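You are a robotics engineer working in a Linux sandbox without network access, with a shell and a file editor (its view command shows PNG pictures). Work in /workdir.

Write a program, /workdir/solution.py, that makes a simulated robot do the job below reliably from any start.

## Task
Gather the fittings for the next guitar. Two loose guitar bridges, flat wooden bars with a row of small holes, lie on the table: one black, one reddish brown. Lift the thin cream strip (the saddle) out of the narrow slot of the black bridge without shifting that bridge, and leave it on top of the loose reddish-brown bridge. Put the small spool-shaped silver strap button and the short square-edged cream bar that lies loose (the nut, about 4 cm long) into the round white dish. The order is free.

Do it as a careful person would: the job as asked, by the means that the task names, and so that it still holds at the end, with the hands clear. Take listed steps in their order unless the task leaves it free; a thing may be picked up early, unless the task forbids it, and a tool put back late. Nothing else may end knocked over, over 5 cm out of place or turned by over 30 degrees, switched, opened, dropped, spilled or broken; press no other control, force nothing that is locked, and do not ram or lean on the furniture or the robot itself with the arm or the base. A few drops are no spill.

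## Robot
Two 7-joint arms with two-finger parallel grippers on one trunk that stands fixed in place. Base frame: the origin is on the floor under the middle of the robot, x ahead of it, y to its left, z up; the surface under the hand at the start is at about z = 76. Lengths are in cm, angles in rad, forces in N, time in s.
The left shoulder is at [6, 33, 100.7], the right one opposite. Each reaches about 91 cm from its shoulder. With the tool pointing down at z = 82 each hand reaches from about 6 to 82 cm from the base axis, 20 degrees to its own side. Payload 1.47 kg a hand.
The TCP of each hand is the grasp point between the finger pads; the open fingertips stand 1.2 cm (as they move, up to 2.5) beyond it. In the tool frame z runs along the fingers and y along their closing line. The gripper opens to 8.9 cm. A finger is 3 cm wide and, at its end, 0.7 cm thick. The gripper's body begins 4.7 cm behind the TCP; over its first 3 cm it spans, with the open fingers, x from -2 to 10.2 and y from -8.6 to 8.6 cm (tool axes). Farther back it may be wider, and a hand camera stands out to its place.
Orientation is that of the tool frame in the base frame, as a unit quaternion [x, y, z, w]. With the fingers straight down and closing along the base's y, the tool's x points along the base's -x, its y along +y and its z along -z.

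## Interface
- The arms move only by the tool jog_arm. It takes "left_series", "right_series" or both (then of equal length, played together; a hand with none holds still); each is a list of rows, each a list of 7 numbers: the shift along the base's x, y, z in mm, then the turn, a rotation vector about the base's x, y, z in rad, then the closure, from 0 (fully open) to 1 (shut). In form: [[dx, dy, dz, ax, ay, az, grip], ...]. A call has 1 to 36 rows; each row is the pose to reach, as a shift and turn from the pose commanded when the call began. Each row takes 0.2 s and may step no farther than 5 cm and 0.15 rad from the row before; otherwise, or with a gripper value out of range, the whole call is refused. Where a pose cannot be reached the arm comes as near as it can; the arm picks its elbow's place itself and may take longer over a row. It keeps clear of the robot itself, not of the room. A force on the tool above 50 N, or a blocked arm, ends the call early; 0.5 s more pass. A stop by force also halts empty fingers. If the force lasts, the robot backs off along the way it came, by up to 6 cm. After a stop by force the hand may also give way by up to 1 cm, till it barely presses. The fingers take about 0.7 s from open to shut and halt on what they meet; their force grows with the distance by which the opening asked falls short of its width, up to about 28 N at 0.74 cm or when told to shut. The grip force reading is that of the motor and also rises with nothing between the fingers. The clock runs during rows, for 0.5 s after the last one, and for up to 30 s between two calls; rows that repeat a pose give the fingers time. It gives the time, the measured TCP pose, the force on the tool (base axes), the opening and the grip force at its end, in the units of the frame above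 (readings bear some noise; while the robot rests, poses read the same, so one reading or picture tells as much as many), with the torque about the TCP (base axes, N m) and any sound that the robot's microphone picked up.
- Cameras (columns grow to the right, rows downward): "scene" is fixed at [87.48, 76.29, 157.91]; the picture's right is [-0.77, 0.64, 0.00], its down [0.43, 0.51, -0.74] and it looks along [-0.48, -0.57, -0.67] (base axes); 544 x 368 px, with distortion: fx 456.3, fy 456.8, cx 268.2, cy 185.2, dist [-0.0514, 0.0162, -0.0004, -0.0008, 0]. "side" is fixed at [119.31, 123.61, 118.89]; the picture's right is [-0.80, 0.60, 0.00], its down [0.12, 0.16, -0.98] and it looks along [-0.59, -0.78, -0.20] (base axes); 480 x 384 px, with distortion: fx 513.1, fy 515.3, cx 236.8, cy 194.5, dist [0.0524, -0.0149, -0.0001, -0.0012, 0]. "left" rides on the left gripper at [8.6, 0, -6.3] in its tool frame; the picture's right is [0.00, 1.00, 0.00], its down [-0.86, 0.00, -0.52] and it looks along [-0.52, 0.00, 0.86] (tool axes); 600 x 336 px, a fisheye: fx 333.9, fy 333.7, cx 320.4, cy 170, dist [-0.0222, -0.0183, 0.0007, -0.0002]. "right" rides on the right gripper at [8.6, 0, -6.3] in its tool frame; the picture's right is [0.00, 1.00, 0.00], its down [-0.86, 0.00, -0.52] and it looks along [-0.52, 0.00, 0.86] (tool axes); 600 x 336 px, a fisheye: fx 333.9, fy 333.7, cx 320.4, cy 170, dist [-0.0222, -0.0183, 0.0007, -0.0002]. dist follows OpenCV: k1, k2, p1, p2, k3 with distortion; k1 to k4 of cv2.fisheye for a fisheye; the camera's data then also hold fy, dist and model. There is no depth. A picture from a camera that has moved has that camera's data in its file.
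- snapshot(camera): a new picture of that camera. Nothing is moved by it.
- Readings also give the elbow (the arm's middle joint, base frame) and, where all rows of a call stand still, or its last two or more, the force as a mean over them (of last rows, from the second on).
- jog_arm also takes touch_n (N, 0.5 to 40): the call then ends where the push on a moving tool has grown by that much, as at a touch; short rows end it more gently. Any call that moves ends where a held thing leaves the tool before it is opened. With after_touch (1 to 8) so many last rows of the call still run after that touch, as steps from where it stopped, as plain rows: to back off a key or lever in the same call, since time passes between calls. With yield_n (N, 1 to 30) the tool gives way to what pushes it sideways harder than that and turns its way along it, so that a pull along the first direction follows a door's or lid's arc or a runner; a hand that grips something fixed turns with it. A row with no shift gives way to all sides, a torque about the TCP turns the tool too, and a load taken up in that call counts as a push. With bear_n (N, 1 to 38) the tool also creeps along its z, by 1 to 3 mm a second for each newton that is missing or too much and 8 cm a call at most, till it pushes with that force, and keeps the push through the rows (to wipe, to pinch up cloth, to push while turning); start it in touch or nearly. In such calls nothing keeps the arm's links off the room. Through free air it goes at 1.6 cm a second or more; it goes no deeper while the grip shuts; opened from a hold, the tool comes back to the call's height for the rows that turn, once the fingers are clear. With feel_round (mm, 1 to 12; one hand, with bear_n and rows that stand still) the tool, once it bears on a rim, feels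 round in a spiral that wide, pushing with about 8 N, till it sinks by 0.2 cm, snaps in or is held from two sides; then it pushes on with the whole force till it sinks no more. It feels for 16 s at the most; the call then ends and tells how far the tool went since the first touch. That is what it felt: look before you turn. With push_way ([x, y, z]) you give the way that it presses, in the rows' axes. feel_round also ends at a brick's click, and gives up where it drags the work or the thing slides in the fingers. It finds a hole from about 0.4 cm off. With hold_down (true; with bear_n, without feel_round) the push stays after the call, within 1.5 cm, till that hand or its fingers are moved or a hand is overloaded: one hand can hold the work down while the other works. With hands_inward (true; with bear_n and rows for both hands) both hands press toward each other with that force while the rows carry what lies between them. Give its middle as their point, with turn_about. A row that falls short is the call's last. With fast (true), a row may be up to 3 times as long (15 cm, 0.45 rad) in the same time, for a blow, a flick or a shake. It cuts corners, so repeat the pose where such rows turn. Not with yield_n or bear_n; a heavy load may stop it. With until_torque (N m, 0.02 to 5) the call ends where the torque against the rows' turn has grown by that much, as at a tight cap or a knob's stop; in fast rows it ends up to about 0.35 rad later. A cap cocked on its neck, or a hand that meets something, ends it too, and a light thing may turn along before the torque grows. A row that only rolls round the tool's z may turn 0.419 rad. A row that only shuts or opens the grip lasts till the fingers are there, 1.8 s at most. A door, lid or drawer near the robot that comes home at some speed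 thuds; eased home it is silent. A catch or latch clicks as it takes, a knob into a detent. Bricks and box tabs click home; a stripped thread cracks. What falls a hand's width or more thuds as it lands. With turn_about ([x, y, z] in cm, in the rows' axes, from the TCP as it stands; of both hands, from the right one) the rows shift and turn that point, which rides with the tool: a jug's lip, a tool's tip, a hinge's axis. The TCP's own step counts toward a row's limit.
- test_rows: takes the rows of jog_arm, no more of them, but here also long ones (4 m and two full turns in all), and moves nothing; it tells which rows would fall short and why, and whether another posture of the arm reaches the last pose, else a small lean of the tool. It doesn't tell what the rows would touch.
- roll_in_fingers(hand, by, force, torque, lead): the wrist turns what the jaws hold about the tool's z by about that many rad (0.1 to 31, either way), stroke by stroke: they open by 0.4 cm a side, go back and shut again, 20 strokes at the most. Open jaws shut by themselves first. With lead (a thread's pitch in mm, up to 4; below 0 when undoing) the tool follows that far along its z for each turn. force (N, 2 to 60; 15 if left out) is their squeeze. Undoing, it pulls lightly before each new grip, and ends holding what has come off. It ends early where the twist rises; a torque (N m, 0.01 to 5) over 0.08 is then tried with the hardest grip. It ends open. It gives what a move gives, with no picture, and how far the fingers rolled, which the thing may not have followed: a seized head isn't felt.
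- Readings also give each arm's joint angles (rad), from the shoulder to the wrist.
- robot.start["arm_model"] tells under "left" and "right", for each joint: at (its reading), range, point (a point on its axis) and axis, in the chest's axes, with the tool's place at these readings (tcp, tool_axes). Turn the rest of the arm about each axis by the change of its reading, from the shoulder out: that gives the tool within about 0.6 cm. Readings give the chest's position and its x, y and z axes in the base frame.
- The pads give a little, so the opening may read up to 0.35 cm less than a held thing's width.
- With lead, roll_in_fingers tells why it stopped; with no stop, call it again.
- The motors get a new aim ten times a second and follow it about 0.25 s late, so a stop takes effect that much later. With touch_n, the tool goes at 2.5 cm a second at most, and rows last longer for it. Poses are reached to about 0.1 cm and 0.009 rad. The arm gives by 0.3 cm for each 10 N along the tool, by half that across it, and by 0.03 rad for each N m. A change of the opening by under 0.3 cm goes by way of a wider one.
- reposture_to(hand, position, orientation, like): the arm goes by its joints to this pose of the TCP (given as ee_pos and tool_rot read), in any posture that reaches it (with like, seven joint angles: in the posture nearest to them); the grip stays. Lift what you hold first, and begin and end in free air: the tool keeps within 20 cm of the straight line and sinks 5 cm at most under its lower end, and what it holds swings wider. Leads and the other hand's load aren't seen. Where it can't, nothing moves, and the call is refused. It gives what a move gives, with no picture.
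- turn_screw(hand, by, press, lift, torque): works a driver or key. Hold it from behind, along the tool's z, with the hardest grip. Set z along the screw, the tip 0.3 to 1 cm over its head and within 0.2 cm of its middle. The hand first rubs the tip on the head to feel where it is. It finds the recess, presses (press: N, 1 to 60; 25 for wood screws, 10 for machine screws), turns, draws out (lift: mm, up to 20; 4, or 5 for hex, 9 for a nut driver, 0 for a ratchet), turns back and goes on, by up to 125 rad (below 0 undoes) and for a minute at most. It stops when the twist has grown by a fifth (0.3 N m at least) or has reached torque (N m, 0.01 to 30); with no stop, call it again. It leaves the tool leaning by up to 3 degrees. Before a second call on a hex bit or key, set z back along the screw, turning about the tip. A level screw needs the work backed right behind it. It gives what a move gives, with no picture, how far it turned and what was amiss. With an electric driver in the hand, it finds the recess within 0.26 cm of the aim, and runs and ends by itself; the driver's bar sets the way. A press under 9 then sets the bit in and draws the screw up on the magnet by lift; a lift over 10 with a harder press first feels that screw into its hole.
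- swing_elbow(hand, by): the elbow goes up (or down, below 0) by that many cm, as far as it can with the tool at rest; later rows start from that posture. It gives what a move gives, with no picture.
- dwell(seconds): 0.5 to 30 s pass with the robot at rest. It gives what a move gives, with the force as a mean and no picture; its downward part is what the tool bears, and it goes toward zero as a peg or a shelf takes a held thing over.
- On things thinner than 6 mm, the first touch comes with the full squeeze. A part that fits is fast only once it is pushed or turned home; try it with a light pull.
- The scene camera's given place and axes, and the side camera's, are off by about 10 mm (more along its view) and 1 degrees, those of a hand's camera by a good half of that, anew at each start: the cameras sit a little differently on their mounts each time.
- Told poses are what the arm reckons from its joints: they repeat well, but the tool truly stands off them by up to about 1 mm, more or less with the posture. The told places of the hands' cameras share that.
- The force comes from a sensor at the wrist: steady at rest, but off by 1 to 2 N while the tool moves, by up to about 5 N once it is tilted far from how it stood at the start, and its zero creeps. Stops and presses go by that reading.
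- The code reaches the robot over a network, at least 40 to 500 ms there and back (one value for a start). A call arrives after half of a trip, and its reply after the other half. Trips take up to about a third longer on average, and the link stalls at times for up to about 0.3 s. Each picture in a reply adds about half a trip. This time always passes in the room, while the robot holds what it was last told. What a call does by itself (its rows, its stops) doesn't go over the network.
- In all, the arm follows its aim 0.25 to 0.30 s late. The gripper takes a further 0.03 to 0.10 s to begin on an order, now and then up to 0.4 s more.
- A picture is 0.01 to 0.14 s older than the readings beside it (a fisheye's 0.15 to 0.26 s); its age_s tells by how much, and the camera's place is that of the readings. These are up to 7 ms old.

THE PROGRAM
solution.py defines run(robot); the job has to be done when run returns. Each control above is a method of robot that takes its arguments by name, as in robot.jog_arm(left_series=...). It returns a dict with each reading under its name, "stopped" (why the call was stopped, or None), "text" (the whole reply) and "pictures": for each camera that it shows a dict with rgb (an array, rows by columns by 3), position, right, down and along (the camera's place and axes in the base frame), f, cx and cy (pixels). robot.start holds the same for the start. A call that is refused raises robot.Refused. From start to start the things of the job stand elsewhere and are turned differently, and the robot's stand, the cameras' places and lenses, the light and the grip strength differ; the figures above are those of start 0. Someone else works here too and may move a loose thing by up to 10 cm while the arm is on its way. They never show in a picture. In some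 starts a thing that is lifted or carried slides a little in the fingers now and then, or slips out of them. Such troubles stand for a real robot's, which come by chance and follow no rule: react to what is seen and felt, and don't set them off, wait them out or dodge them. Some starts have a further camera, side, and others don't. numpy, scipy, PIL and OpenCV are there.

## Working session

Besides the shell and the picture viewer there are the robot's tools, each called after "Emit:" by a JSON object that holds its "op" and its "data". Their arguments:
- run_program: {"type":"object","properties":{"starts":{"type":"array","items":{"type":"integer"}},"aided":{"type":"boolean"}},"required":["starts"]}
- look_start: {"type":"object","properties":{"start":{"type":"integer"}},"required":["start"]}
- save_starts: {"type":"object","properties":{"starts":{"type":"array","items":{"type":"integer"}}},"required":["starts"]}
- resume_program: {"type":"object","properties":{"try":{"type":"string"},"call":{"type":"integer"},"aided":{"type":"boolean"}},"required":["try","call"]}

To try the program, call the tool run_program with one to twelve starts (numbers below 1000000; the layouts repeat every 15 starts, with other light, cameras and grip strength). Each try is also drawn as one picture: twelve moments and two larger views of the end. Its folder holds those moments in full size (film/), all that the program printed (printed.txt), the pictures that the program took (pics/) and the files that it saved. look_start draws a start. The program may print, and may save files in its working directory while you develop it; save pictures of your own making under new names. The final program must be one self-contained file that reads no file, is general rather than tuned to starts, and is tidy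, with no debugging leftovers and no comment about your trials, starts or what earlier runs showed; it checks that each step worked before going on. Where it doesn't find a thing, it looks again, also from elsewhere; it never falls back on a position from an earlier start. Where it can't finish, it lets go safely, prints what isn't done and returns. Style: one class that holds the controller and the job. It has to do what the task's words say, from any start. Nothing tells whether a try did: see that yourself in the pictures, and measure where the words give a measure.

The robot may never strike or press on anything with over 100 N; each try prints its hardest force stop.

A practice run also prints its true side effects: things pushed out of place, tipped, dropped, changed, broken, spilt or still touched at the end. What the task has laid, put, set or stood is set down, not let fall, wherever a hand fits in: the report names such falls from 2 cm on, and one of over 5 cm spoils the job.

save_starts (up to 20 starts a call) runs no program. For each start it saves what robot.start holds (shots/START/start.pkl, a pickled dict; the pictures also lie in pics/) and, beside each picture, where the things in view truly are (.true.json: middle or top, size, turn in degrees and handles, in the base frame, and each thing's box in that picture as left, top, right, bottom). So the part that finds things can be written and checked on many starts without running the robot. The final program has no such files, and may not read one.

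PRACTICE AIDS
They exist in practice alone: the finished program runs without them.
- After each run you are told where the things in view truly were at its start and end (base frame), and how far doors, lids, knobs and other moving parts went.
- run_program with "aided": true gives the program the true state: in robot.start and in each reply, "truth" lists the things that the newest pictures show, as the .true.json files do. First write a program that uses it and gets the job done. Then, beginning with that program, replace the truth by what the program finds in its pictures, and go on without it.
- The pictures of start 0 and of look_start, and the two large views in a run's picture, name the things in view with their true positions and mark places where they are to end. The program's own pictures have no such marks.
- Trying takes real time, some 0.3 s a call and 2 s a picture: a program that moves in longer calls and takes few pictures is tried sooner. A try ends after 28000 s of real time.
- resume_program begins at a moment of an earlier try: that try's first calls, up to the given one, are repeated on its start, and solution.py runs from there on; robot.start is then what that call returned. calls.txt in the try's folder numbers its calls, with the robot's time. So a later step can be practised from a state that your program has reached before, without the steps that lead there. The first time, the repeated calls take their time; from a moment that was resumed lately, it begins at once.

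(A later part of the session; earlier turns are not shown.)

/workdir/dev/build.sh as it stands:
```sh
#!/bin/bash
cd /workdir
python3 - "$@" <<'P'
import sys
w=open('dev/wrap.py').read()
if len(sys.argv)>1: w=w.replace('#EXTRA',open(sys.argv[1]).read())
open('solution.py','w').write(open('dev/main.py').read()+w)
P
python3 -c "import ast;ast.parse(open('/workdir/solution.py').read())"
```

```bash
cd /workdir; sed -n 780,1130p dev/main.py
```

```text
    @staticmethod
    def distinct(found):
        """The likely ones, best first, and only one for each place."""
        best = []
        for thing in sorted(found, key=lambda thing: -thing.score):
            if thing.score > LIKELY and all(distance(thing.xy, other.xy) > 2 for other in best):
                best.append(thing)
        return best

    def guesses(self, name):
        """Places to try for a thing: where it was last or where the first views show it, then fresh views."""
        last = self.known.get(name)
        hand = self.hand_for(name, last and last.xy)
        self.take_hand(hand)
        yield from [last] if last else self.candidates(name, self.overview[hand])
        for hand in [hand] if self.held else [hand, OTHER[hand]]:
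            for poses in (SURVEY, WIDER_SURVEY):
                self.take_hand(hand)
                yield from self.candidates(name, self.survey(hand, poses[hand]))

    def candidates(self, name, views):
        return self.distinct([thing for view in views for thing in self.find(name, view, self.eye(view)[0], 38)])[:3]

    def hand_for(self, name, xy):
        """The hand that reaches the thing and, if one does, also the place where it is to go."""
        if self.held:
            return self.held.hand
        usual = "left" if name in ("saddle", "rosewood") else "right"
        if xy is None:
            return usual
        goal = self.known[GOALS[name]].xy if GOALS.get(name) in self.known else xy
        return max((usual, OTHER[usual]), key=lambda hand: (self.reaches(hand, xy), self.reaches(hand, goal)))

    def yaws_for(self, hand, thing, turn):
        """Hand yaws over a thing. Beyond the bench, where tall things stand, the camera keeps to the near side."""
        if thing.yaw is None:
            return [self.easy_yaw(hand, thing.xy)]
        yaws = [thing.yaw + turn, thing.yaw + turn + np.pi]
        return [yaw for yaw in yaws if np.cos(yaw) > -0.35] if self.beyond_bench(thing.xy) else yaws

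    def look_closely(self, hand, thing, turn):
        """A view from above the thing, with the hand turned so much from its length."""
        ahead, above = {"rosewood": (-1.5, 14), "lost": (0, 14), "seated": (0, 10)}.get(thing.kind, (3, 10))
        if self.beyond_bench(thing.xy) and thing.kind != "seated":
            above = 14
        if not self.held:
            self.set_opening(hand, LOOK_OPENING)
        self.fly(hand, *[np.r_[thing.xy + ahead * axis(yaw), thing.top + above, yaw]
                         for yaw in self.yaws_for(hand, thing, turn)])
        return self.look(hand)

    @staticmethod
    def same_place(a, b, tolerance):
        turned = a.yaw is not None and b.yaw is not None and abs(wrap(a.yaw - b.yaw, np.pi)) > 0.3
        return distance(a.xy, b.xy) < tolerance and not turned and (a.yaw is None) == (b.yaw is None)

    def locate(self, name):
        """Finds a thing and confirms it from close by. Gives the hand now over it and its view."""
        for guess in self.guesses(name):
            leads, refuted = [guess], []
            while leads and len(refuted) < 5:
                guess = leads.pop(0)
                hand = self.hand_for(name, guess.xy)
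                self.take_hand(hand)
                for turn in (0, np.pi / 2):  # a pale bar on a pale ground shows better from the side
                    view = self.look_closely(hand, guess, turn)
                    found = self.find(name, view, guess.xy, 13)
                    agrees = found and self.same_place(found[0], guess, 1.8)
                    if agrees and max(found[0].score, guess.score * (name in self.handled)) > SURE:
                        self.known[name] = found[0]
                        return hand, view
                    if guess.score < SURE or (found and found[0].score > SURE):
                        break
                refuted.append(guess)
                leads = self.distinct(leads + found)
                leads = [t for t in leads if t.score > SURE or not any(self.same_place(t, r, 1.5) for r in refuted)]
        raise LookupError(f"the {name} was not found")

    # ------------------------------------------------------------------ picking and placing

    def obstacle_heights(self, points, names):
        """How high the named things, as far as they are known, stand at these points."""
        heights = np.zeros(len(points))
        for name in self.known.keys() & names:
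            thing, (half_length, half_width, height) = self.known[name], OBSTACLES[name]
            along, across = abs(placed([0, 0, -(thing.yaw or 0)], np.array(points) - thing.xy)[0].T)
            if name == "dish":
                along = across = np.hypot(along, across)
            heights = np.maximum(heights, height * ((along < half_length) & (across < half_width)))
        return heights

    def choose_grip(self, hand, item):
        """Across the middle if there is room; else nearer to an end or end to end, and away from grips that missed.

        A flat strip on paper is best taken end to end, and gently, or the fingers ride over it.
        Tall things stand behind the black bridge, so the gripper's body should reach out little farther than that.
        """
        thing = self.known[item]
        gentle = thing.kind == "flat" and thing.on_paper > 0.5 > thing.on_wood
        length, width = BUTTON if item == "button" else BARS[thing.kind][:2]
        on_ebony = thing.base >= TABLE + EBONY_TOP  # in the slot or stood across it
        if on_ebony:
            ways = [(0.0, width, length, 0.0)]
        elif thing.yaw is None:
            ways = [(turn, width, width, 0.0) for turn in np.linspace(-1.2, 1.2, 5)]
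        else:
            ways = [(turn, span, extent, shift * max(1.3, extent / 2 + 0.4)) for shift in np.linspace(-1, 1, 9)
                    for turn, span, extent in ((0.0, width, length), (np.pi / 2, length, width))]
        ground = EBONY_TOP if on_ebony else self.obstacle_heights([thing.xy], ("rosewood", "ebony"))[0]
        floors = TABLE + np.array([ground * on_ebony, ground])  # the lowest and highest that the fingers may meet
        grips = []
        for turn, span, extent, shift in ways:
            yaw = turn + (self.aim[hand][3] if thing.yaw is None else thing.yaw)
            opening = span + (1.0 if on_ebony or span > width else 1.4)
            xy = thing.xy + shift * axis(yaw)
            tips = [(x, side * (opening / 2 + y)) for x in (-1.5, 0, 1.5) for side in (-1, 1) for y in (0, 0.9)]
            beside = self.obstacle_heights(placed(np.r_[xy, yaw], tips)[0], OBSTACLES.keys() - {item})
            cost = 0.3 * abs(shift) + abs(turn - gentle * np.pi / 2) + 20 * (not self.reaches(hand, xy))
            cost += 10 * (beside.max() > ground) + beside.max() + 10 * beside.mean()
            if "ebony" in self.known:
                outreach = xy[0] + abs(axis(yaw)) @ (BODY_FRONT, BODY_SIDE + opening / 2)
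                cost += 10 * max(0, outreach - self.known["ebony"].xy[0] - 5.3)
            for miss in self.misses[item]:
                cost += 2 * np.exp(-(distance(xy, miss) / 2) ** 2) * np.cos(yaw - miss[3]) ** 2
            grips.append(SimpleNamespace(xy=xy, yaw=yaw, turn=turn, span=span, opening=opening, floors=floors,
                                         overhang=extent / 2 + abs(shift), gentle=gentle, cost=cost))
        return min(grips, key=lambda grip: grip.cost)

    def line_up(self, hand, item, grip):
        """Hovers with the thing between the fingers; a last look sets the line on which they close."""
        thing = self.known[item]
        near_dish = "dish" in self.known and distance(thing.xy, self.known["dish"].xy) < 10
        z = max(thing.top + 2.0, TABLE + (DISH_HEIGHT + 0.6) * near_dish) + fingertip(grip.opening)
        yaws = [grip.yaw] if thing.yaw is None else self.yaws_for(hand, thing, grip.turn)
        self.set_opening(hand, grip.opening)
        high = max(z, (TABLE + 8.5) * self.beyond_bench(grip.xy))
        self.fly(hand, *[np.r_[grip.xy, high, yaw] for yaw in yaws])
        if high > z and self.jog(hand, self.aim[hand] - np.linspace(0, (0, 0, high - z, 0), 14)[1:], touch=2 * TOUCH):
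            self.misses[item] += 3 * [self.aim[hand]]
            raise RuntimeError("something stands in the hand's way")
        view, xy, yaw = self.look(hand), grip.xy, self.aim[hand][3]
        where = (thing.xy, 1.5, thing.base - TABLE)
        found = self.find_button(view, *where) if item == "button" else self.find_bars(view, thing.kind, *where)
        found = [t for t in found if t.score > 0.25 and self.same_place(t, thing, 0.7)]
        if not found and item not in self.doubted:  # if it is seen at the same place once more, it is only hidden
            self.doubted.add(item)
            raise RuntimeError("it is no longer under the hand")
        if found and (thing.yaw is None or not grip.turn):
            again, across = max(found, key=lambda t: t.score), axis(yaw + np.pi / 2)
            xy = xy + across * ((again.xy - thing.xy) @ across)
            yaw += 0 if item == "button" else wrap(again.yaw - yaw, np.pi)
        self.glide(hand, np.r_[xy, z, yaw])
        self.misses[item].append(self.aim[hand])
        if distance(self.aim[hand], xy) > 0.3:
            raise RuntimeError("it lies out of reach")

    def pick(self, hand, item):
        thing, grip = self.known[item], self.choose_grip(hand, item)
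        self.line_up(hand, item, grip)
        seated, tip = thing.kind == "seated", fingertip(grip.opening)
        lowest, highest = grip.floors + tip
        z = self.feel_down(hand, lowest)
        leeway = 0.8 if grip.gentle else min(thing.top - thing.base + 0.2, 1.1)
        if z is None or z > highest + leeway:
            raise RuntimeError("the fingers did not come down beside it")
        stretch = fingertip(np.clip(1.76, grip.span, grip.opening)) - tip  # the closing fingers reach farther
        gap = 0.02 if item == "saddle" else 0.08
        self.jog(hand, [self.aim[hand] + (0, 0, stretch + gap, 0)])
        squeeze, tolerance = (0.3, 0.2) if grip.gentle else (1.6, 0.85)  # a firm squeeze may roll a bar over
        self.set_opening(hand, grip.span - squeeze, wait=True)
        if self.opening(hand) < 0.15 or abs(self.opening(hand) - grip.span) > tolerance:
            self.set_opening(hand, grip.opening, wait=True)
            raise RuntimeError("the fingers did not close on it")

        self.handled.add(item)
        self.doubted.discard(item)
        self.misses[item].clear()
        below = gap + SLOT_DEPTH * seated
        self.held = SimpleNamespace(
            item=item, hand=hand, thing=thing, width=self.opening(hand), turn=grip.turn, overhang=grip.overhang,
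            below=below, drop=fingertip(grip.span) + below, ahead=(thing.xy - grip.xy) @ axis(self.aim[hand][3]))
        self.rise(hand, self.aim[hand][2] + 0.8, speed=0.2)
        self.set_opening(hand, 0)
        if seated:
            self.take_deeper(z)
        self.rise(hand, TABLE + CARRY_GAP + self.held.drop, speed=1.0)

    def take_deeper(self, seated_z):
        """Only the saddle's edge stood out of the slot: stands it across the slot and takes it by its full height."""
        hand, saddle = self.held.hand, self.held.thing
        self.known["ebony"] = saddle
        clear = np.r_[self.aim[hand][:2], seated_z + 1.6, self.aim[hand][3]]
        self.glide(hand, clear, clear - (0, 0, 0, np.copysign(0.25, self.wrist_angle(hand, clear))), speed=0.5)
        z = self.feel_down(hand, saddle.base + self.held.drop)
        self.release(saddle.base)
        if z is None or z < seated_z + SLOT_DEPTH / 2:
            raise RuntimeError("it has not come out of its slot")
        self.pick(hand, "saddle")

    def carry(self, xy, yaws, short_by):
        """Takes the load, low over the table, till the hand is so much short of xy."""
        held = self.held
        z = TABLE + CARRY_GAP + held.drop
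        corners = self.carry_route(held.hand, xy, avoid_dish=GOALS[held.item] != "dish")
        options = [np.r_[xy - short_by * axis(yaw), z, yaw] for yaw in yaws]
        self.travel(held.hand, options, lambda pose: [np.r_[corner, z] for corner in corners], speed=1.5)

    def release(self, base):
        held, self.held = self.held, None
        hand, height = held.hand, held.thing.top - held.thing.base
        kind = "upright" if held.thing.kind == "seated" else held.thing.kind
        x, y, z, yaw = self.aim[hand]
        self.known[held.item] = SimpleNamespace(kind=kind, xy=(x, y) + held.ahead * axis(yaw), yaw=yaw + held.turn,
                                                base=base, top=base + height, score=0)
        self.set_opening(hand, self.opening(hand) + (1.0 if held.item == "saddle" else 0.45), wait=True)
        self.rise(hand, max(z + 2, TABLE + 7.5), speed=0.7)

    def set_down(self, xy, yaw, base, leeway):
        """Lowers the load till it rests and lets go; not if it meets something more than leeway too high."""
        held = self.held
        hand, expected = held.hand, base + held.drop
        travel_z = self.aim[hand][2]
        self.glide(hand, np.r_[xy - held.ahead * axis(yaw), travel_z, yaw], speed=1.0)
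        z = self.feel_down(hand, expected)
        if z is not None and held.item == "saddle" and expected + 0.3 < z < expected + 2:
            z = self.feel_down(hand, expected, force=8)  # rights a strip that has tilted in the fingers
        if z is None or z > expected + leeway:
            self.rise(hand, travel_z, speed=1.0)
            return False
        self.release(base)
        return True

    def set_aside(self, hands):
        """Puts the load on a free part of the bench, to be taken again with a better grip or by the other hand."""
        hand = self.held.hand
        for _ in range(3):
            xy = self.free_spot(self.aim[hand], hands)
            self.carry(xy, [self.easy_yaw(hand, xy)], self.held.ahead)
            if self.set_down(xy, self.aim[hand][3], TABLE, 0.8):
                return
            self.known[f"obstacle {len(self.known)}"] = SimpleNamespace(xy=xy, yaw=None)
        raise RuntimeError("no free place to put it")

    def place_in(self, goal):
        """Where and along which line the load is to lie; in the dish, the two parts go side by side."""
        if self.held.item == "saddle":
            return goal.xy, goal.yaw + self.held.turn
        side = next(iter(self.in_dish.values()), self.easy_yaw(self.held.hand, goal.xy) + np.pi / 2)
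        return goal.xy + (0.5 if self.held.item == "nut" else 0.3) * axis(side), side - np.pi / 2

    def place(self):
        item, hand = self.held.item, self.held.hand
        name = GOALS[item]
        base, leeway = (TABLE + DISH_FLOOR, 1.7) if name == "dish" else (TABLE + ROSEWOOD_TOP, 0.8)
        fits = item == "saddle" or (self.held.width < 2.6 and abs(self.held.ahead) < 0.6)
        short_by = 0.0 if name == "dish" else -2.0 if self.held.turn else 3.0  # so that the load hides little of it
        refusals, sighting = 0, None
        for _ in range(8):
            goal = self.known[name]
            if not fits or refusals > 1 or not self.reaches(hand, goal.xy):
                break
            xy, yaw = self.place_in(goal)
            self.carry(xy, [yaw, yaw + np.pi], short_by)
            found = self.find(name, self.look(hand), goal.xy, 12)
            if found and (found[0].score > SURE or self.same_place(found[0], goal, 1.2)):
                self.known[name] = found[0]
            else:
                self.locate(name)
            earlier, sighting = sighting, self.known[name]
            if earlier and self.same_place(sighting, earlier, 0.5):  # two looks in a row agree: it is at rest
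                xy, yaw = self.place_in(sighting)
                if self.set_down(xy, self.aim[hand][3] + wrap(yaw - self.aim[hand][3], np.pi), base, leeway):
                    return
                refusals += 1
        self.set_aside([hand] if self.reaches(hand, self.known[name].xy) else HANDS)

    # ------------------------------------------------------------------ the job

    def arrived(self, item):
        """Looks whether the item lies where it is to end."""
        _, view = self.locate(GOALS[item])
        goal = self.known[GOALS[item]]
        if GOALS[item] == "dish":
            self.in_dish = self.dish_contents(view, goal)
            return item in self.in_dish
        for thing in [t for kind in ("upright", "flat") for t in self.find_bars(view, kind, goal.xy, 3, ROSEWOOD_TOP)]:
            ends = placed(np.r_[thing.xy, thing.yaw], [(-3.4, 0), (3.4, 0)])[0] - goal.xy
            if thing.score > SURE and (abs(placed([0, 0, -goal.yaw], ends)) < (6.5, 1.7)).all():
                return thing.kind == "flat" or self.hole_row(view, thing) < 0.6  # on top, not sunk into the slot
        return False

    def let_go(self):
        """Sets down whatever is still held: on a free place or, failing that, where the hand is."""
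        if self.held:
            with suppress(RuntimeError, self.robot.Refused):
                self.set_aside([self.held.hand])
        if self.held:
            self.feel_down(self.held.hand, TABLE + self.held.drop)
            self.release(TABLE)

    def deliver(self, item):
        name = GOALS[item]
        for attempts_left in range(15, -1, -1):
            try:
                if self.held:
                    self.set_aside([self.held.hand])
                if name not in self.known:
                    self.locate(name)
                if item in self.handled and self.arrived(item):
                    return True
                if attempts_left:
                    hand, _ = self.locate(item)
                    self.pick(hand, item)
                    self.place()
            except (RuntimeError, self.robot.Refused) as trouble:
                print(f"{item}: {trouble}; trying again")
            except LookupError as trouble:
                print(f"{item}: {trouble}")
                break
        return False

    def run(self):
        done = dict.fromkeys(GOALS, False)
        try:
            self.take_hand("right")
            for name in ("dish", "rosewood", "nut", "button"):
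                for thing in self.candidates(name, self.overview["right"])[:1]:
                    self.known[name] = thing
            for item in ("nut", "button", "saddle", "nut", "button"):  # the dish is checked again at the end
                done[item] = self.deliver(item)
                self.let_go()
        except Exception as trouble:  # whatever it was, the hands are still cleared
            print(f"stopped: {trouble!r}")
        for step in (self.let_go, lambda: self.park("left"), lambda: self.park("right")):
            try:
                step()
            except (RuntimeError, self.robot.Refused) as trouble:
                print(f"while clearing the hands: {trouble}")
        undone = [f"the {item} is not {'in the dish' if GOALS[item] == 'dish' else 'on the rosewood bridge'}"
                  for item in GOALS if not done[item]]
        print("Not done: " + "; ".join(undone) if undone else "All three fittings are in place.")


def run(robot):
    FittingsJob(robot).run()
```

```bash
cd /workdir; cat dev/wrap.py; echo -----; cat dev/x_regrip.py; echo -----; cat dev/x_paper.py; echo ----; cat dev/show.py; echo ---; cat dev/pics.py; ls runs | tail -30
```

```text
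# ---------------- development wrapper
import pickle, sys, time, traceback
_f = open('dev.txt', 'w')
NAMES = {'nut': 'bone nut', 'saddle': 'bone saddle', 'rosewood': 'rosewood bridge', 'dish': 'glue dish', 'button': 'strap button', 'ebony': 'ebony bridge'}
np.set_printoptions(suppress=True, precision=2, linewidth=200)
def dbg(*a): print(*a, file=_f, flush=True)
class Dev(FittingsJob):
    log, T = [], {}
    def t(self): return '%6.1f' % self.state['time_s']
    def note(self, r):
        for t in r.get('truth', []):
            if t['name'] in NAMES.values():
                o = self.T.get(t['name'])
                if o and np.linalg.norm(np.subtract(o['centre'], t['centre'])) > 0.25:
                    dbg(self.t(), '   TRUTH', t['name'], o['centre'], o['yaw'], '->', t['centre'], t['yaw'], t['tilt'])
                self.T[t['name']] = t
    def look(self, hand):
        r = self.robot.snapshot(camera=hand); self.note(r)
        tag = sys._getframe(1).f_code.co_name
        v = self.make_view(hand, r['pictures'][hand], self.opening(hand)); v.n = len(self.log); v.truth = dict(self.T)
        self.log.append(dict(tag=tag, hand=hand, pic=r['pictures'][hand], truth=dict(self.T), width=self.opening(hand), tcp=self.state[hand + '_ee_pos'],
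                             held=self.held, fix=dict(self.camera_fix), cast={h: c.copy() for h, c in self.colour_cast.items()}, known=dict(self.known)))
        dbg(self.t(), 'look', v.n, tag, hand, self.aim[hand], 'q', np.array(self.state[hand + '_joint angles'])[[0, 1, 2, 6]], 'w', self.opening(hand))
        return v
    def err(self, name, f, view):
        o = '%s %.2f %s' % (f.kind, f.score, f.xy)
        t = view.truth.get(NAMES[name])
        if t:
            a = np.radians(t['yaw']); d = f.xy - t['centre'][:2]
            o += ' err(%+.2f,%+.2f%s)' % (d @ axis(a), d @ axis(a + np.pi / 2), '' if f.yaw is None else ',%.1f' % np.degrees(wrap(f.yaw - a, np.pi)))
        return o
    def find(self, name, view, centre, half):
        F = super().find(name, view, centre, half)
        dbg('         find', name, view.n, ' | '.join(self.err(name, f, view) for f in F[:2] if f is F[0] or f.score > 0.3))
        return F
    def find_bars(self, view, kind, centre, half, base=0.0):
        F = super().find_bars(view, kind, centre, half, base)
        if np.max(half) < 5: dbg('         bars', kind, ' | '.join(self.err('nut' if 'nut' in kind else 'saddle', f, view) for f in F[:2]))
        return F
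    def find_button(self, view, centre, half, base=0.0):
        F = super().find_button(view, centre, half, base)
        if np.max(half) < 5: dbg('         button', ' | '.join(self.err('button', f, view) for f in sorted(F, key=lambda f: -f.score)[:2]))
        return F
    def hole_row(self, *a):
        r = super().hole_row(*a)
        if sys._getframe(1).f_code.co_name == 'pick': dbg('         holes %.2f' % r)
        return r
    def matching_rays(self, views, search):
        r = super().matching_rays(views, search); self.counts.append(len(r[0])); return r
    def calibrate(self, views):
        self.counts = []; super().calibrate(views); h = views[0].hand; fr = self.finger_rays(views)
        dbg(self.t(), 'CALIB', h, self.camera_fix[h] * [1, 1, 1, 57.3, 57.3, 57.3], self.counts, None if fr is None else self.finger_errors(views[0], fr, self.camera_fix[h]))
    def feel_down(self, hand, expected, force=TOUCH):
        z = super().feel_down(hand, expected, force)
        dbg(self.t(), 'touch', sys._getframe(1).f_code.co_name, self.aim[hand], 'off', None if z is None else round(z - expected, 2)); return z
    def reposture(self, hand, pose):
        dbg(self.t(), 'REPOSTURE', hand, pose); super().reposture(hand, pose)
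    def jog(self, hand, poses, touch=None):
        try: return super().jog(hand, poses, touch)
        except Exception as e:
            dbg(self.t(), 'JOGFAIL', repr(e), [f.name for f in traceback.extract_stack()[-6:-1]], poses[-1], self.aim[hand], self.state[hand + '_joint angles']); raise
    def pick(self, hand, item):
        try: super().pick(hand, item)
        except Exception as e: dbg(self.t(), 'PICKFAIL', item, repr(e), self.opening(hand)); raise
        dbg(self.t(), 'HELD', item, self.held.width)
    def set_opening(self, hand, width, wait=False):
        super().set_opening(hand, width, wait)
        if wait and width < self.opening(hand) - 0.1 or width <= 0 and wait: dbg('         closed', self.opening(hand))
    def arrived(self, item):
        r = super().arrived(item); dbg(self.t(), 'ARRIVED', item, r); return r
    def set_aside(self, hands):
        dbg(self.t(), 'SET ASIDE', hands); super().set_aside(hands)
#EXTRA
def run(robot):
    j = Dev(robot); j.note(robot.start)
    try: j.run()
    finally:
        dbg(j.t(), 'END', time.process_time())
        pickle.dump(dict(log=j.log, start=robot.start, bench=j.bench), open('log.pkl', 'wb'))
-----
class Dev(Dev):
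    def look(self, hand):
        v = super().look(hand)
        if self.held:
            t = self.T[NAMES[self.held.item]]; p = np.array(self.state[hand + '_ee_pos']); d = np.array(t['centre']) - p
            a = self.aim[hand][3]
            dbg('      INHAND', self.held.item, 'along %.2f across %.2f below %.2f' % (d[:2] @ axis(a), d[:2] @ axis(a + np.pi / 2), -d[2]), 'tilt', t['tilt'], 'w', self.opening(hand))
        return v
    def hole_row(self, *a):
        r = super().hole_row(*a); c = sys._getframe(1).f_code.co_name
        if c in ('take_deeper', 'arrived'): dbg('         holes', c, '%.2f' % r)
        return r
    def jog(self, hand, poses, touch=None):
        try: return super().jog(hand, poses, touch)
        except RuntimeError:
            dbg('      STOPPED', self.state['stopped'], self.opening(hand)); raise
class Dev(Dev):
    forced = 0
    def take_deeper(self, seated_z):
        if self.forced: return super().take_deeper(seated_z)
        self.forced = 1; hand = self.held.hand; self.known['ebony'] = self.held.thing
        k = int(self.robot.start['pictures']['right']['f'] * 100) % 4
        x, y, _, yaw = self.aim[hand]; side = axis(yaw + np.pi / 2) * (0, 0.3, -0.9, 1.3)[k]
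        self.glide(hand, (x, y, seated_z + 1.6, yaw), (x + side[0], y + side[1], seated_z + 1.6, yaw + (0, 0.1, 0.3, -0.2)[k]), speed=0.5)
        dbg('FORCED', k); self.closure[hand] = 0.8
        held, self.held = self.held, None
        self.jog(hand, [self.aim[hand] + (side[0] * .5, side[1] * .5, 0, 0)])
        self.known['saddle'] = SimpleNamespace(kind='lost', xy=self.aim[hand][:2], yaw=None, top=TABLE + .5, score=0)
        raise RuntimeError('forced drop')
    def choose_grip(self, hand, item):
        g = super().choose_grip(hand, item); t = self.T['bone saddle']; k = self.known[item]
        dbg('GRIP', k.kind, 'gentle', g.gentle, 'turn %.1f' % g.turn, 'shift %.1f' % distance(g.xy, k.xy), '| z', t['centre'][2], 'tilt', t['tilt'], 'err %.2f' % distance(k.xy, t['centre'])); return g
    def run(self):
        self.take_hand('left'); print(self.deliver('saddle')); self.let_go(); self.park('left')
-----
class Dev(Dev):
    def choose_grip(self,hand,item):
        g=super().choose_grip(hand,item); t=self.T['bone saddle']; k=self.known[item]
        dbg('GRIP',k.kind,'wood %.2f'%k.on_wood,'gentle',g.gentle,'turn %.1f'%g.turn,'shift %.1f'%distance(g.xy,k.xy),'| z',t['centre'][2],'tilt',t['tilt'],'err %.2f'%distance(k.xy,t['centre'])); return g
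    def run(self):
        h='left'; self.take_hand(h); self.locate('rosewood')
        self.locate('saddle'); self.pick(h,'saddle')
        slot=self.known['ebony'].xy; spot=slot+(-6,-11)
        rng=np.random.default_rng(int(self.robot.start['pictures']['right']['f']*100)); out=[]
        for k in range(5):
            xy=spot+rng.uniform(-2.5,2.5,2); held=self.held
            yaw=self.aim[h][3]+wrap(-0.6-rng.uniform(0,1.4)-held.turn-self.aim[h][3],np.pi)
            try: self.fly(h,np.r_[xy,TABLE+CARRY_GAP+held.drop,yaw],np.r_[xy,TABLE+CARRY_GAP+held.drop,yaw+np.pi])
            except RuntimeError as e: dbg('fly',e)
            if self.held:
                self.held=None; self.set_opening(h,held.width+1.5,wait=True)
                self.known['saddle']=SimpleNamespace(kind='lost',xy=self.aim[h][:2],yaw=None,top=TABLE+.5,score=0)
            dbg('DROPPED'); self.guesses=lambda name:[self.known[name]]
            for n in range(1,9):
                try:
                    self.locate('saddle'); self.pick(h,'saddle'); break
                except (RuntimeError,self.robot.Refused) as e:
                    if self.held: break
                except LookupError: n=-n; break
            out.append(n if self.held else 'FAIL%d'%n)
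            if not self.held: break
        print('attempts',out)
        if self.held: self.let_go()
----
# show.py run n n n : views of a dev run
import sys,pickle,types; sys.path.insert(0,'dev')
from main import *
from PIL import Image
def load(d):
    D=pickle.load(open(d+'/log.pkl','rb')); J=FittingsJob(types.SimpleNamespace(start=D['start'])); J.bench=D['bench']; return J,D['log']
def at(J,e,L=None):
    last=L[-1] if L else e
    J.camera_fix=dict(last['fix']); J.colour_cast=dict(last['cast']); J.held=e['held']; J.known=dict(e['known'])
    return J.make_view(e['hand'],e['pic'],e['width'])
if __name__=='__main__':
    T=[];d=None
    for a in sys.argv[1:]:
        if not a.isdigit(): d='runs/'+a; J,L=load(d); continue
        im=np.array(L[int(a)]['pic']['rgb']).copy(); cv2.putText(im,d[5:]+' '+a,(30,15),0,0.5,(255,0,0)); T.append(im)
    c=2 if len(T)<=6 else 3
    T+=[T[0]*0]*(-len(T)%c)
    Image.fromarray(np.vstack([np.hstack(T[k:k+c]) for k in range(0,len(T),c)])).save('/tmp/m.png')
---
import sys,glob
from PIL import Image, ImageDraw
d,lo,hi=sys.argv[1],int(sys.argv[2]),int(sys.argv[3]); cols=int(sys.argv[4]) if len(sys.argv)>4 else 4
ns=[f for f in sorted(glob.glob(f'runs/{d}/pics/*.png')) if lo<=int(f.split('/')[-1].split('_')[0])<=hi]
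W=1600//cols; H=W*336//600
m=Image.new('RGB',(W*cols,H*((len(ns)+cols-1)//cols)))
for k,n in enumerate(ns):
    im=Image.open(n).convert('RGB').resize((W,H)); ImageDraw.Draw(im).text((4,4),n.split('/')[-1],fill='yellow'); m.paste(im,(k%cols*W,k//cols*H))
m.save('/tmp/m.png'); print(len(ns))
030_start106
030_start113
030_start277505
030_start331509
031_start102011
031_start106
031_start113
031_start117
031_start156000
031_start277505
031_start331509
031_start4007
031_start6004
032_start102011
032_start106
032_start113
032_start117
032_start156000
032_start331509
032_start4007
032_start6004
033_start277505
034_start30
034_start31
034_start32
034_start33
034_start34
034_start35
034_start36
034_start37
```

```bash
cd /workdir; sed -i 's/gentle = thing.kind == "flat" and thing.on_paper > 0.5 > thing.on_wood/gentle = thing.kind == "flat" and thing.on_paper > 0.3 and thing.on_wood < 0.5/' dev/main.py; grep -n "gentle =" dev/main.py; awk 'length>120' dev/main.py | wc -l; bash dev/build.sh dev/x_regrip.py; grep -E "GRIP|FORCED|PICKFAIL|STOPPED|ARRIVED" runs/034_start32/dev.txt | head -40
```

```text
878:        gentle = thing.kind == "flat" and thing.on_paper > 0.3 and thing.on_wood < 0.5
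0
GRIP seated gentle False turn 0.0 shift 0.0 | z 77.1 tilt 0 err 0.12
FORCED 2
  56.7 PICKFAIL saddle RuntimeError('forced drop') 1.8
  66.5 ARRIVED saddle False
GRIP flat gentle True turn 1.6 shift 0.3 | z 77.3 tilt 90 err 0.27
      STOPPED stopped in row 24 (left hand): the force on the tool passed its limit at 50 N (the readings are from after the stop); the commanded pose is now the measured one 8.16
  88.6 PICKFAIL saddle RuntimeError('stopped in row 24 (left hand): the force on the tool passed its limit at 50 N (the readings are from after the stop); the commanded pose is now the measured one') 8.16
  95.9 ARRIVED saddle False
GRIP flat gentle True turn 1.6 shift 0.3 | z 77.3 tilt 90 err 0.29
      STOPPED stopped in row 24 (left hand): the force on the tool passed its limit at 50 N (the readings are from after the stop); the commanded pose is now the measured one 8.24
 114.3 PICKFAIL saddle RuntimeError('stopped in row 24 (left hand): the force on the tool passed its limit at 50 N (the readings are from after the stop); the commanded pose is now the measured one') 8.24
 121.5 ARRIVED saddle False
GRIP flat gentle True turn 1.6 shift 0.3 | z 77.3 tilt 90 err 0.33
      STOPPED stopped in row 24 (left hand): the force on the tool passed its limit at 50 N (the readings are from after the stop); the commanded pose is now the measured one 8.2
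 139.8 PICKFAIL saddle RuntimeError('stopped in row 24 (left hand): the force on the tool passed its limit at 50 N (the readings are from after the stop); the commanded pose is now the measured one') 8.2
 147.1 ARRIVED saddle False
GRIP flat gentle True turn 1.6 shift 0.3 | z 77.3 tilt 90 err 0.39
      STOPPED None 8.24
 165.4 PICKFAIL saddle RuntimeError('the left hand fell short of its pose') 8.24
      STOPPED stopped in row 2 (left hand): the force on the tool passed its limit at 50 N (the readings are from after the stop); the commanded pose is now the measured one 6.64
 173.5 ARRIVED saddle False
GRIP flat gentle True turn 1.6 shift 0.3 | z 77.3 tilt 90 err 0.25
      STOPPED stopped in row 24 (left hand): the force on the tool passed its limit at 50 N (the readings are from after the stop); the commanded pose is now the measured one 8.24
 191.8 PICKFAIL saddle RuntimeError('stopped in row 24 (left hand): the force on the tool passed its limit at 50 N (the readings are from after the stop); the commanded pose is now the measured one') 8.24
 198.8 ARRIVED saddle False
GRIP flat gentle True turn 1.6 shift 0.3 | z 77.3 tilt 90 err 0.01
      STOPPED stopped in row 24 (left hand): the force on the tool passed its limit at 50 N (the readings are from after the stop); the commanded pose is now the measured one 8.2
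 217.4 PICKFAIL saddle RuntimeError('stopped in row 24 (left hand): the force on the tool passed its limit at 50 N (the readings are from after the stop); the commanded pose is now the measured one') 8.2
 224.7 ARRIVED saddle False
GRIP flat gentle True turn 1.6 shift 0.3 | z 77.3 tilt 90 err 0.33
      STOPPED None 8.24
 243.1 PICKFAIL saddle RuntimeError('the left hand fell short of its pose') 8.24
      STOPPED stopped in row 2 (left hand): the force on the tool passed its limit at 50 N (the readings are from after the stop); the commanded pose is now the measured one 5.88
 251.3 ARRIVED saddle False
GRIP flat gentle True turn 1.6 shift 0.3 | z 77.3 tilt 90 err 0.32
      STOPPED stopped in row 24 (left hand): the force on the tool passed its limit at 50 N (the readings are from after the stop); the commanded pose is now the measured one 8.16
 269.6 PICKFAIL saddle RuntimeError('stopped in row 24 (left hand): the force on the tool passed its limit at 50 N (the readings are from after the stop); the commanded pose is now the measured one') 8.16
 276.7 ARRIVED saddle False
GRIP flat gentle True turn 1.6 shift 0.3 | z 77.3 tilt 90 err 0.17
      STOPPED None 8.24
```

Emit:
{"op": "run_program", "data": {"starts": [32,35,33,30,37,38], "aided": true}}

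```text
start 32: the program ran to its end; ended at 155 s after 89 calls; force stops 0; side effects: none; picture: runs/035_start32/film.png
truly, at the start (base frame, cm): bone saddle middle [69.2, 20.3, 77.1], turned -33.0 degrees; rosewood bridge middle [39.3, 8.5, 76.4], turned 166.0 degrees; strap button middle [40.9, -7.4, 76.7], turned 60.0 degrees; glue dish middle [33.5, -24.8, 77.7], turned -174.0 degrees; bone nut middle [48.0, -27.5, 76.3], turned -103.0 degrees; ebony bridge middle [68.9, 19.7, 76.7], turned -33.0 degrees; notebook cover middle [64.0, 62.9, 77.0], turned to -0.0 degrees (shut 0.0, open 170.0); black notebook middle [64.0, 62.9, 76.5], turned 8.0 degrees
truly, at the end (base frame, cm): bone saddle middle [39.3, 8.5, 77.3], turned 166.0 degrees; rosewood bridge middle [39.3, 8.5, 76.4], turned 166.0 degrees; strap button middle [40.9, -7.4, 76.7], turned 60.0 degrees; glue dish middle [33.5, -24.8, 77.7], turned -174.0 degrees; bone nut middle [48.0, -27.5, 76.3], turned -103.0 degrees; ebony bridge middle [68.9, 19.8, 76.7], turned -33.0 degrees; notebook cover middle [64.0, 62.9, 77.0], turned to -0.0 degrees (shut 0.0, open 170.0); black notebook middle [64.0, 62.9, 76.5], turned 8.0 degrees; moisture meter key middle [66.6, -70.4, 78.2], slid to -0.0 (shut 0.0, open 0.2); moisture meter middle [67.1, -68.5, 77.1], turned 75.0 degrees; glue brush middle [63.5, -49.0, 76.8], turned 92.0 degrees; beeswax block middle [77.0, -64.0, 77.0], turned 60.0 degrees; felt buffing block middle [77.0, -74.0, 77.5], turned 20.0 degrees
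truly, parts that move: notebook cover turns from 0 (shut) to 170 (open) degrees: -0 at the start, -0 to -0 on the way, -0 at the end; moisture meter key slides from 0 (shut) to 2 (open) mm: -0 at the start, -0 to -0 on the way, -0 at the end
saddle: forced drop; trying again
saddle: it is no longer under the hand; trying again
True

start 35: the program ran to its end; ended at 130 s after 70 calls; force stops 0; side effects: none; picture: runs/035_start35/film.png
truly, at the start (base frame, cm): bone saddle middle [69.2, 15.3, 77.1], turned -33.0 degrees; rosewood bridge middle [43.2, -2.6, 76.4], turned -109.0 degrees; strap button middle [30.1, -14.7, 76.7], turned 167.0 degrees; glue dish middle [42.1, -25.6, 77.7], turned 15.0 degrees; bone nut middle [55.3, -33.2, 76.3], turned 29.0 degrees; ebony bridge middle [68.9, 14.7, 76.7], turned -33.0 degrees; glue brush middle [63.5, -54.0, 76.8], turned 92.0 degrees; notebook cover middle [64.0, 57.9, 77.0], turned to -0.0 degrees (shut 0.0, open 170.0); black notebook middle [64.0, 57.9, 76.5], turned 8.0 degrees
truly, at the end (base frame, cm): bone saddle middle [43.3, -2.5, 77.3], turned -108.0 degrees; rosewood bridge middle [43.2, -2.6, 76.4], turned -109.0 degrees; strap button middle [30.1, -14.7, 76.7], turned 167.0 degrees; glue dish middle [42.1, -25.6, 77.7], turned 15.0 degrees; bone nut middle [55.3, -33.2, 76.3], turned 29.0 degrees; ebony bridge middle [68.8, 14.7, 76.7], turned -33.0 degrees; notebook cover middle [64.0, 57.9, 77.0], turned to -0.0 degrees (shut 0.0, open 170.0); black notebook middle [64.0, 57.9, 76.5], turned 8.0 degrees; glue brush middle [63.5, -54.0, 76.8], turned 92.0 degrees; moisture meter key middle [66.6, -75.4, 78.2], slid to -0.0 (shut 0.0, open 0.2); moisture meter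 middle [67.1, -73.5, 77.1], turned 75.0 degrees; beeswax block middle [77.0, -69.0, 77.0], turned 60.0 degrees; felt buffing block middle [77.0, -79.0, 77.5], turned 20.0 degrees
truly, parts that move: notebook cover turns from 0 (shut) to 170 (open) degrees: -0 at the start, -0 to -0 on the way, -0 at the end; moisture meter key slides from 0 (shut) to 2 (open) mm: -0 at the start, -0 to -0 on the way, -0 at the end
saddle: forced drop; trying again
True

start 33: the program ran to its end; ended at 123 s after 69 calls; force stops 0; side effects: none; picture: runs/035_start33/film.png
truly, at the start (base frame, cm): bone saddle middle [74.2, 15.3, 77.1], turned -33.0 degrees; rosewood bridge middle [50.6, 2.9, 76.4], turned 16.0 degrees; strap button middle [42.0, -29.0, 76.7], turned -100.0 degrees; glue dish middle [55.0, -27.3, 77.7], turned 33.0 degrees; bone nut middle [60.7, -18.8, 76.3], turned 59.0 degrees; ebony bridge middle [73.9, 14.7, 76.7], turned -33.0 degrees; notebook cover middle [69.0, 57.9, 77.0], turned to -0.0 degrees (shut 0.0, open 170.0); black notebook middle [69.0, 57.9, 76.5], turned 8.0 degrees
truly, at the end (base frame, cm): bone saddle middle [51.4, 3.0, 77.3], turned -163.0 degrees; rosewood bridge middle [50.6, 2.9, 76.4], turned 16.0 degrees; strap button middle [42.0, -29.0, 76.7], turned -100.0 degrees; glue dish middle [55.0, -27.3, 77.7], turned 33.0 degrees; bone nut middle [60.7, -18.8, 76.3], turned 59.0 degrees; ebony bridge middle [73.9, 14.8, 76.7], turned -32.0 degrees; notebook cover middle [69.0, 57.9, 77.0], turned to -0.0 degrees (shut 0.0, open 170.0); glue brush middle [68.5, -54.0, 76.8], turned 92.0 degrees; black notebook middle [69.0, 57.9, 76.5], turned 8.0 degrees; moisture meter key middle [71.6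, -75.4, 78.2], slid to -0.0 (shut 0.0, open 0.2); moisture meter middle [72.1, -73.5, 77.1], turned 75.0 degrees; beeswax block middle [82.0, -69.0, 77.0], turned 60.0 degrees
truly, parts that move: notebook cover turns from 0 (shut) to 170 (open) degrees: -0 at the start, -0 to -0 on the way, -0 at the end; moisture meter key slides from 0 (shut) to 2 (open) mm: -0 at the start, -0 to -0 on the way, -0 at the end
saddle: forced drop; trying again
True

start 30: the program ran to its end; ended at 142 s after 71 calls; force stops 0; side effects: none; picture: runs/035_start30/film.png
truly, at the start (base frame, cm): bone saddle middle [74.2, 20.3, 77.1], turned -33.0 degrees; rosewood bridge middle [52.4, -10.7, 76.4], turned 109.0 degrees; strap button middle [35.8, 1.4, 76.7], turned 110.0 degrees; glue dish middle [63.2, -6.0, 77.7], turned 69.0 degrees; bone nut middle [43.5, -24.6, 76.3], turned -98.0 degrees; ebony bridge middle [73.9, 19.7, 76.7], turned -33.0 degrees; notebook cover middle [69.0, 62.9, 77.0], turned to -0.0 degrees (shut 0.0, open 170.0); black notebook middle [69.0, 62.9, 76.5], turned 8.0 degrees
truly, at the end (base frame, cm): bone saddle middle [52.4, -11.1, 77.3], turned 108.0 degrees; rosewood bridge middle [52.4, -10.7, 76.4], turned 108.0 degrees; strap button middle [35.8, 1.4, 76.7], turned 110.0 degrees; glue dish middle [63.2, -6.0, 77.7], turned 69.0 degrees; bone nut middle [43.5, -24.6, 76.3], turned -98.0 degrees; ebony bridge middle [73.9, 19.7, 76.7], turned -33.0 degrees; notebook cover middle [69.0, 62.9, 77.0], turned to -0.0 degrees (shut 0.0, open 170.0); black notebook middle [69.0, 62.9, 76.5], turned 8.0 degrees; moisture meter key middle [71.6, -70.4, 78.2], slid to -0.0 (shut 0.0, open 0.2); moisture meter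 middle [72.1, -68.5, 77.1], turned 75.0 degrees; glue brush middle [68.5, -49.0, 76.8], turned 92.0 degrees; beeswax block middle [82.0, -64.0, 77.0], turned 60.0 degrees; felt buffing block middle [82.0, -74.0, 77.5], turned 20.0 degrees
truly, parts that move: notebook cover turns from 0 (shut) to 170 (open) degrees: -0 at the start, -0 to -0 on the way, -0 at the end; moisture meter key slides from 0 (shut) to 2 (open) mm: -0 at the start, -0 to -0 on the way, -0 at the end
saddle: forced drop; trying again
True

start 37: the program ran to its end; ended at 129 s after 69 calls; force stops 0; side effects: none; picture: runs/035_start37/film.png
truly, at the start (base frame, cm): bone saddle middle [69.2, 15.3, 77.1], turned -33.0 degrees; rosewood bridge middle [47.4, 3.6, 76.4], turned -2.0 degrees; strap button middle [50.0, -6.5, 76.7], turned -28.0 degrees; glue dish middle [58.4, -34.0, 77.7], turned -20.0 degrees; bone nut middle [42.9, -7.7, 76.3], turned -142.0 degrees; ebony bridge middle [68.9, 14.7, 76.7], turned -33.0 degrees; notebook cover middle [64.0, 57.9, 77.0], turned to -0.0 degrees (shut 0.0, open 170.0); black notebook middle [64.0, 57.9, 76.5], turned 8.0 degrees; glue brush middle [63.5, -54.0, 76.8], turned 92.0 degrees
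truly, at the end (base frame, cm): bone saddle middle [48.0, 3.7, 77.3], turned 178.0 degrees; rosewood bridge middle [47.4, 3.6, 76.4], turned -2.0 degrees; strap button middle [50.0, -6.5, 76.7], turned -28.0 degrees; glue dish middle [58.4, -34.0, 77.7], turned -20.0 degrees; bone nut middle [42.9, -7.7, 76.3], turned -142.0 degrees; ebony bridge middle [68.9, 14.7, 76.7], turned -33.0 degrees; notebook cover middle [64.0, 57.9, 77.0], turned to -0.0 degrees (shut 0.0, open 170.0); glue brush middle [63.5, -54.0, 76.8], turned 92.0 degrees; black notebook middle [64.0, 57.9, 76.5], turned 8.0 degrees; moisture meter key middle [66.6, -75.4, 78.2], slid to -0.0 (shut 0.0, open 0.2); moisture meter middle [67.1, -73.5, 77.1], turned 75.0 degrees; beeswax block middle [77.0, -69.0, 77.0], turned 60.0 degrees; felt buffing block middle [77.0, -79.0, 77.5], turned 20.0 degrees
truly, parts that move: notebook cover turns from 0 (shut) to 170 (open) degrees: -0 at the start, -0 to -0 on the way, -0 at the end; moisture meter key slides from 0 (shut) to 2 (open) mm: -0 at the start, -0 to -0 on the way, -0 at the end
saddle: forced drop; trying again
True

start 38: the program ran to its end; ended at 135 s after 72 calls; force stops 0; side effects: none; picture: runs/035_start38/film.png
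truly, at the start (base frame, cm): bone saddle middle [69.2, 15.3, 77.1], turned -33.0 degrees; rosewood bridge middle [52.8, -16.6, 76.4], turned -159.0 degrees; strap button middle [45.4, -24.1, 76.7], turned -143.0 degrees; glue dish middle [53.0, -28.5, 77.7], turned -87.0 degrees; bone nut middle [50.1, -6.5, 76.3], turned 41.0 degrees; ebony bridge middle [68.9, 14.7, 76.7], turned -33.0 degrees; notebook cover middle [64.0, 57.9, 77.0], turned to -0.0 degrees (shut 0.0, open 170.0); black notebook middle [64.0, 57.9, 76.5], turned 8.0 degrees
truly, at the end (base frame, cm): bone saddle middle [52.4, -16.4, 77.3], turned -159.0 degrees; rosewood bridge middle [52.8, -16.6, 76.4], turned -159.0 degrees; strap button middle [45.4, -24.1, 76.7], turned -143.0 degrees; glue dish middle [53.0, -28.5, 77.7], turned -87.0 degrees; bone nut middle [50.1, -6.5, 76.3], turned 41.0 degrees; ebony bridge middle [68.8, 14.7, 76.7], turned -33.0 degrees; notebook cover middle [64.0, 57.9, 77.0], turned to -0.0 degrees (shut 0.0, open 170.0); glue brush middle [63.5, -54.0, 76.8], turned 92.0 degrees; moisture meter key middle [66.6, -75.4, 78.2], slid to -0.0 (shut 0.0, open 0.2); moisture meter middle [67.1, -73.5, 77.1], turned 75.0 degrees; beeswax block middle [77.0, -69.0, 77.0], turned 60.0 degrees; felt buffing block middle [77.0, -79.0, 77.5], turned 20.0 degrees
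truly, parts that move: notebook cover turns from 0 (shut) to 170 (open) degrees: -0 at the start, -0 to -0 on the way, -0 at the end; moisture meter key slides from 0 (shut) to 2 (open) mm: -0 at the start, -0 to -0 on the way, -0 at the end
saddle: forced drop; trying again
True
```

```bash
cd /workdir; for d in runs/035_*; do echo $d; grep -E "GRIP|FORCED|PICKFAIL|STOPPED|ARRIVED|JOGFAIL" $d/dev.txt | cut -c1-170; done; bash dev/build.sh dev/x_paper.py
```

```text
runs/035_start30
GRIP seated gentle False turn 0.0 shift 0.0 | z 77.1 tilt 0 err 0.08
FORCED 2
  68.6 PICKFAIL saddle RuntimeError('forced drop') 1.79
  81.0 ARRIVED saddle False
GRIP upright gentle False turn 0.0 shift 4.0 | z 77.6 tilt 0 err 0.18
 133.2 ARRIVED saddle True
runs/035_start32
GRIP seated gentle False turn 0.0 shift 0.0 | z 77.1 tilt 0 err 0.31
FORCED 2
  59.8 PICKFAIL saddle RuntimeError('forced drop') 1.8
  69.7 ARRIVED saddle False
GRIP upright gentle False turn 0.0 shift 4.0 | z 77.6 tilt 0 err 0.21
  88.7 PICKFAIL saddle RuntimeError('it is no longer under the hand') 1.68
  98.8 ARRIVED saddle False
GRIP upright gentle False turn 0.0 shift 4.0 | z 77.6 tilt 0 err 0.19
 148.1 ARRIVED saddle True
runs/035_start33
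GRIP seated gentle False turn 0.0 shift 0.0 | z 77.1 tilt 0 err 0.44
FORCED 2
  62.0 PICKFAIL saddle RuntimeError('forced drop') 1.79
  70.7 ARRIVED saddle False
GRIP upright gentle False turn 0.0 shift 4.0 | z 77.6 tilt 0 err 0.48
 116.2 ARRIVED saddle True
runs/035_start35
GRIP seated gentle False turn 0.0 shift 0.0 | z 77.1 tilt 0 err 0.16
FORCED 2
  62.3 PICKFAIL saddle RuntimeError('forced drop') 1.8
  68.8 ARRIVED saddle False
GRIP upright gentle False turn 0.0 shift 4.0 | z 77.6 tilt 0 err 0.19
 121.7 ARRIVED saddle True
runs/035_start37
GRIP seated gentle False turn 0.0 shift 0.0 | z 77.1 tilt 0 err 0.11
FORCED 2
  61.1 PICKFAIL saddle RuntimeError('forced drop') 1.79
  70.5 ARRIVED saddle False
GRIP upright gentle False turn 0.0 shift 4.0 | z 77.6 tilt 0 err 0.19
 121.5 ARRIVED saddle True
runs/035_start38
GRIP seated gentle False turn 0.0 shift 0.0 | z 77.1 tilt 0 err 0.05
FORCED 2
  64.8 PICKFAIL saddle RuntimeError('forced drop') 1.79
  73.8 ARRIVED saddle False
GRIP upright gentle False turn 0.0 shift 4.0 | z 77.6 tilt 0 err 0.19
 126.0 ARRIVED saddle True
```

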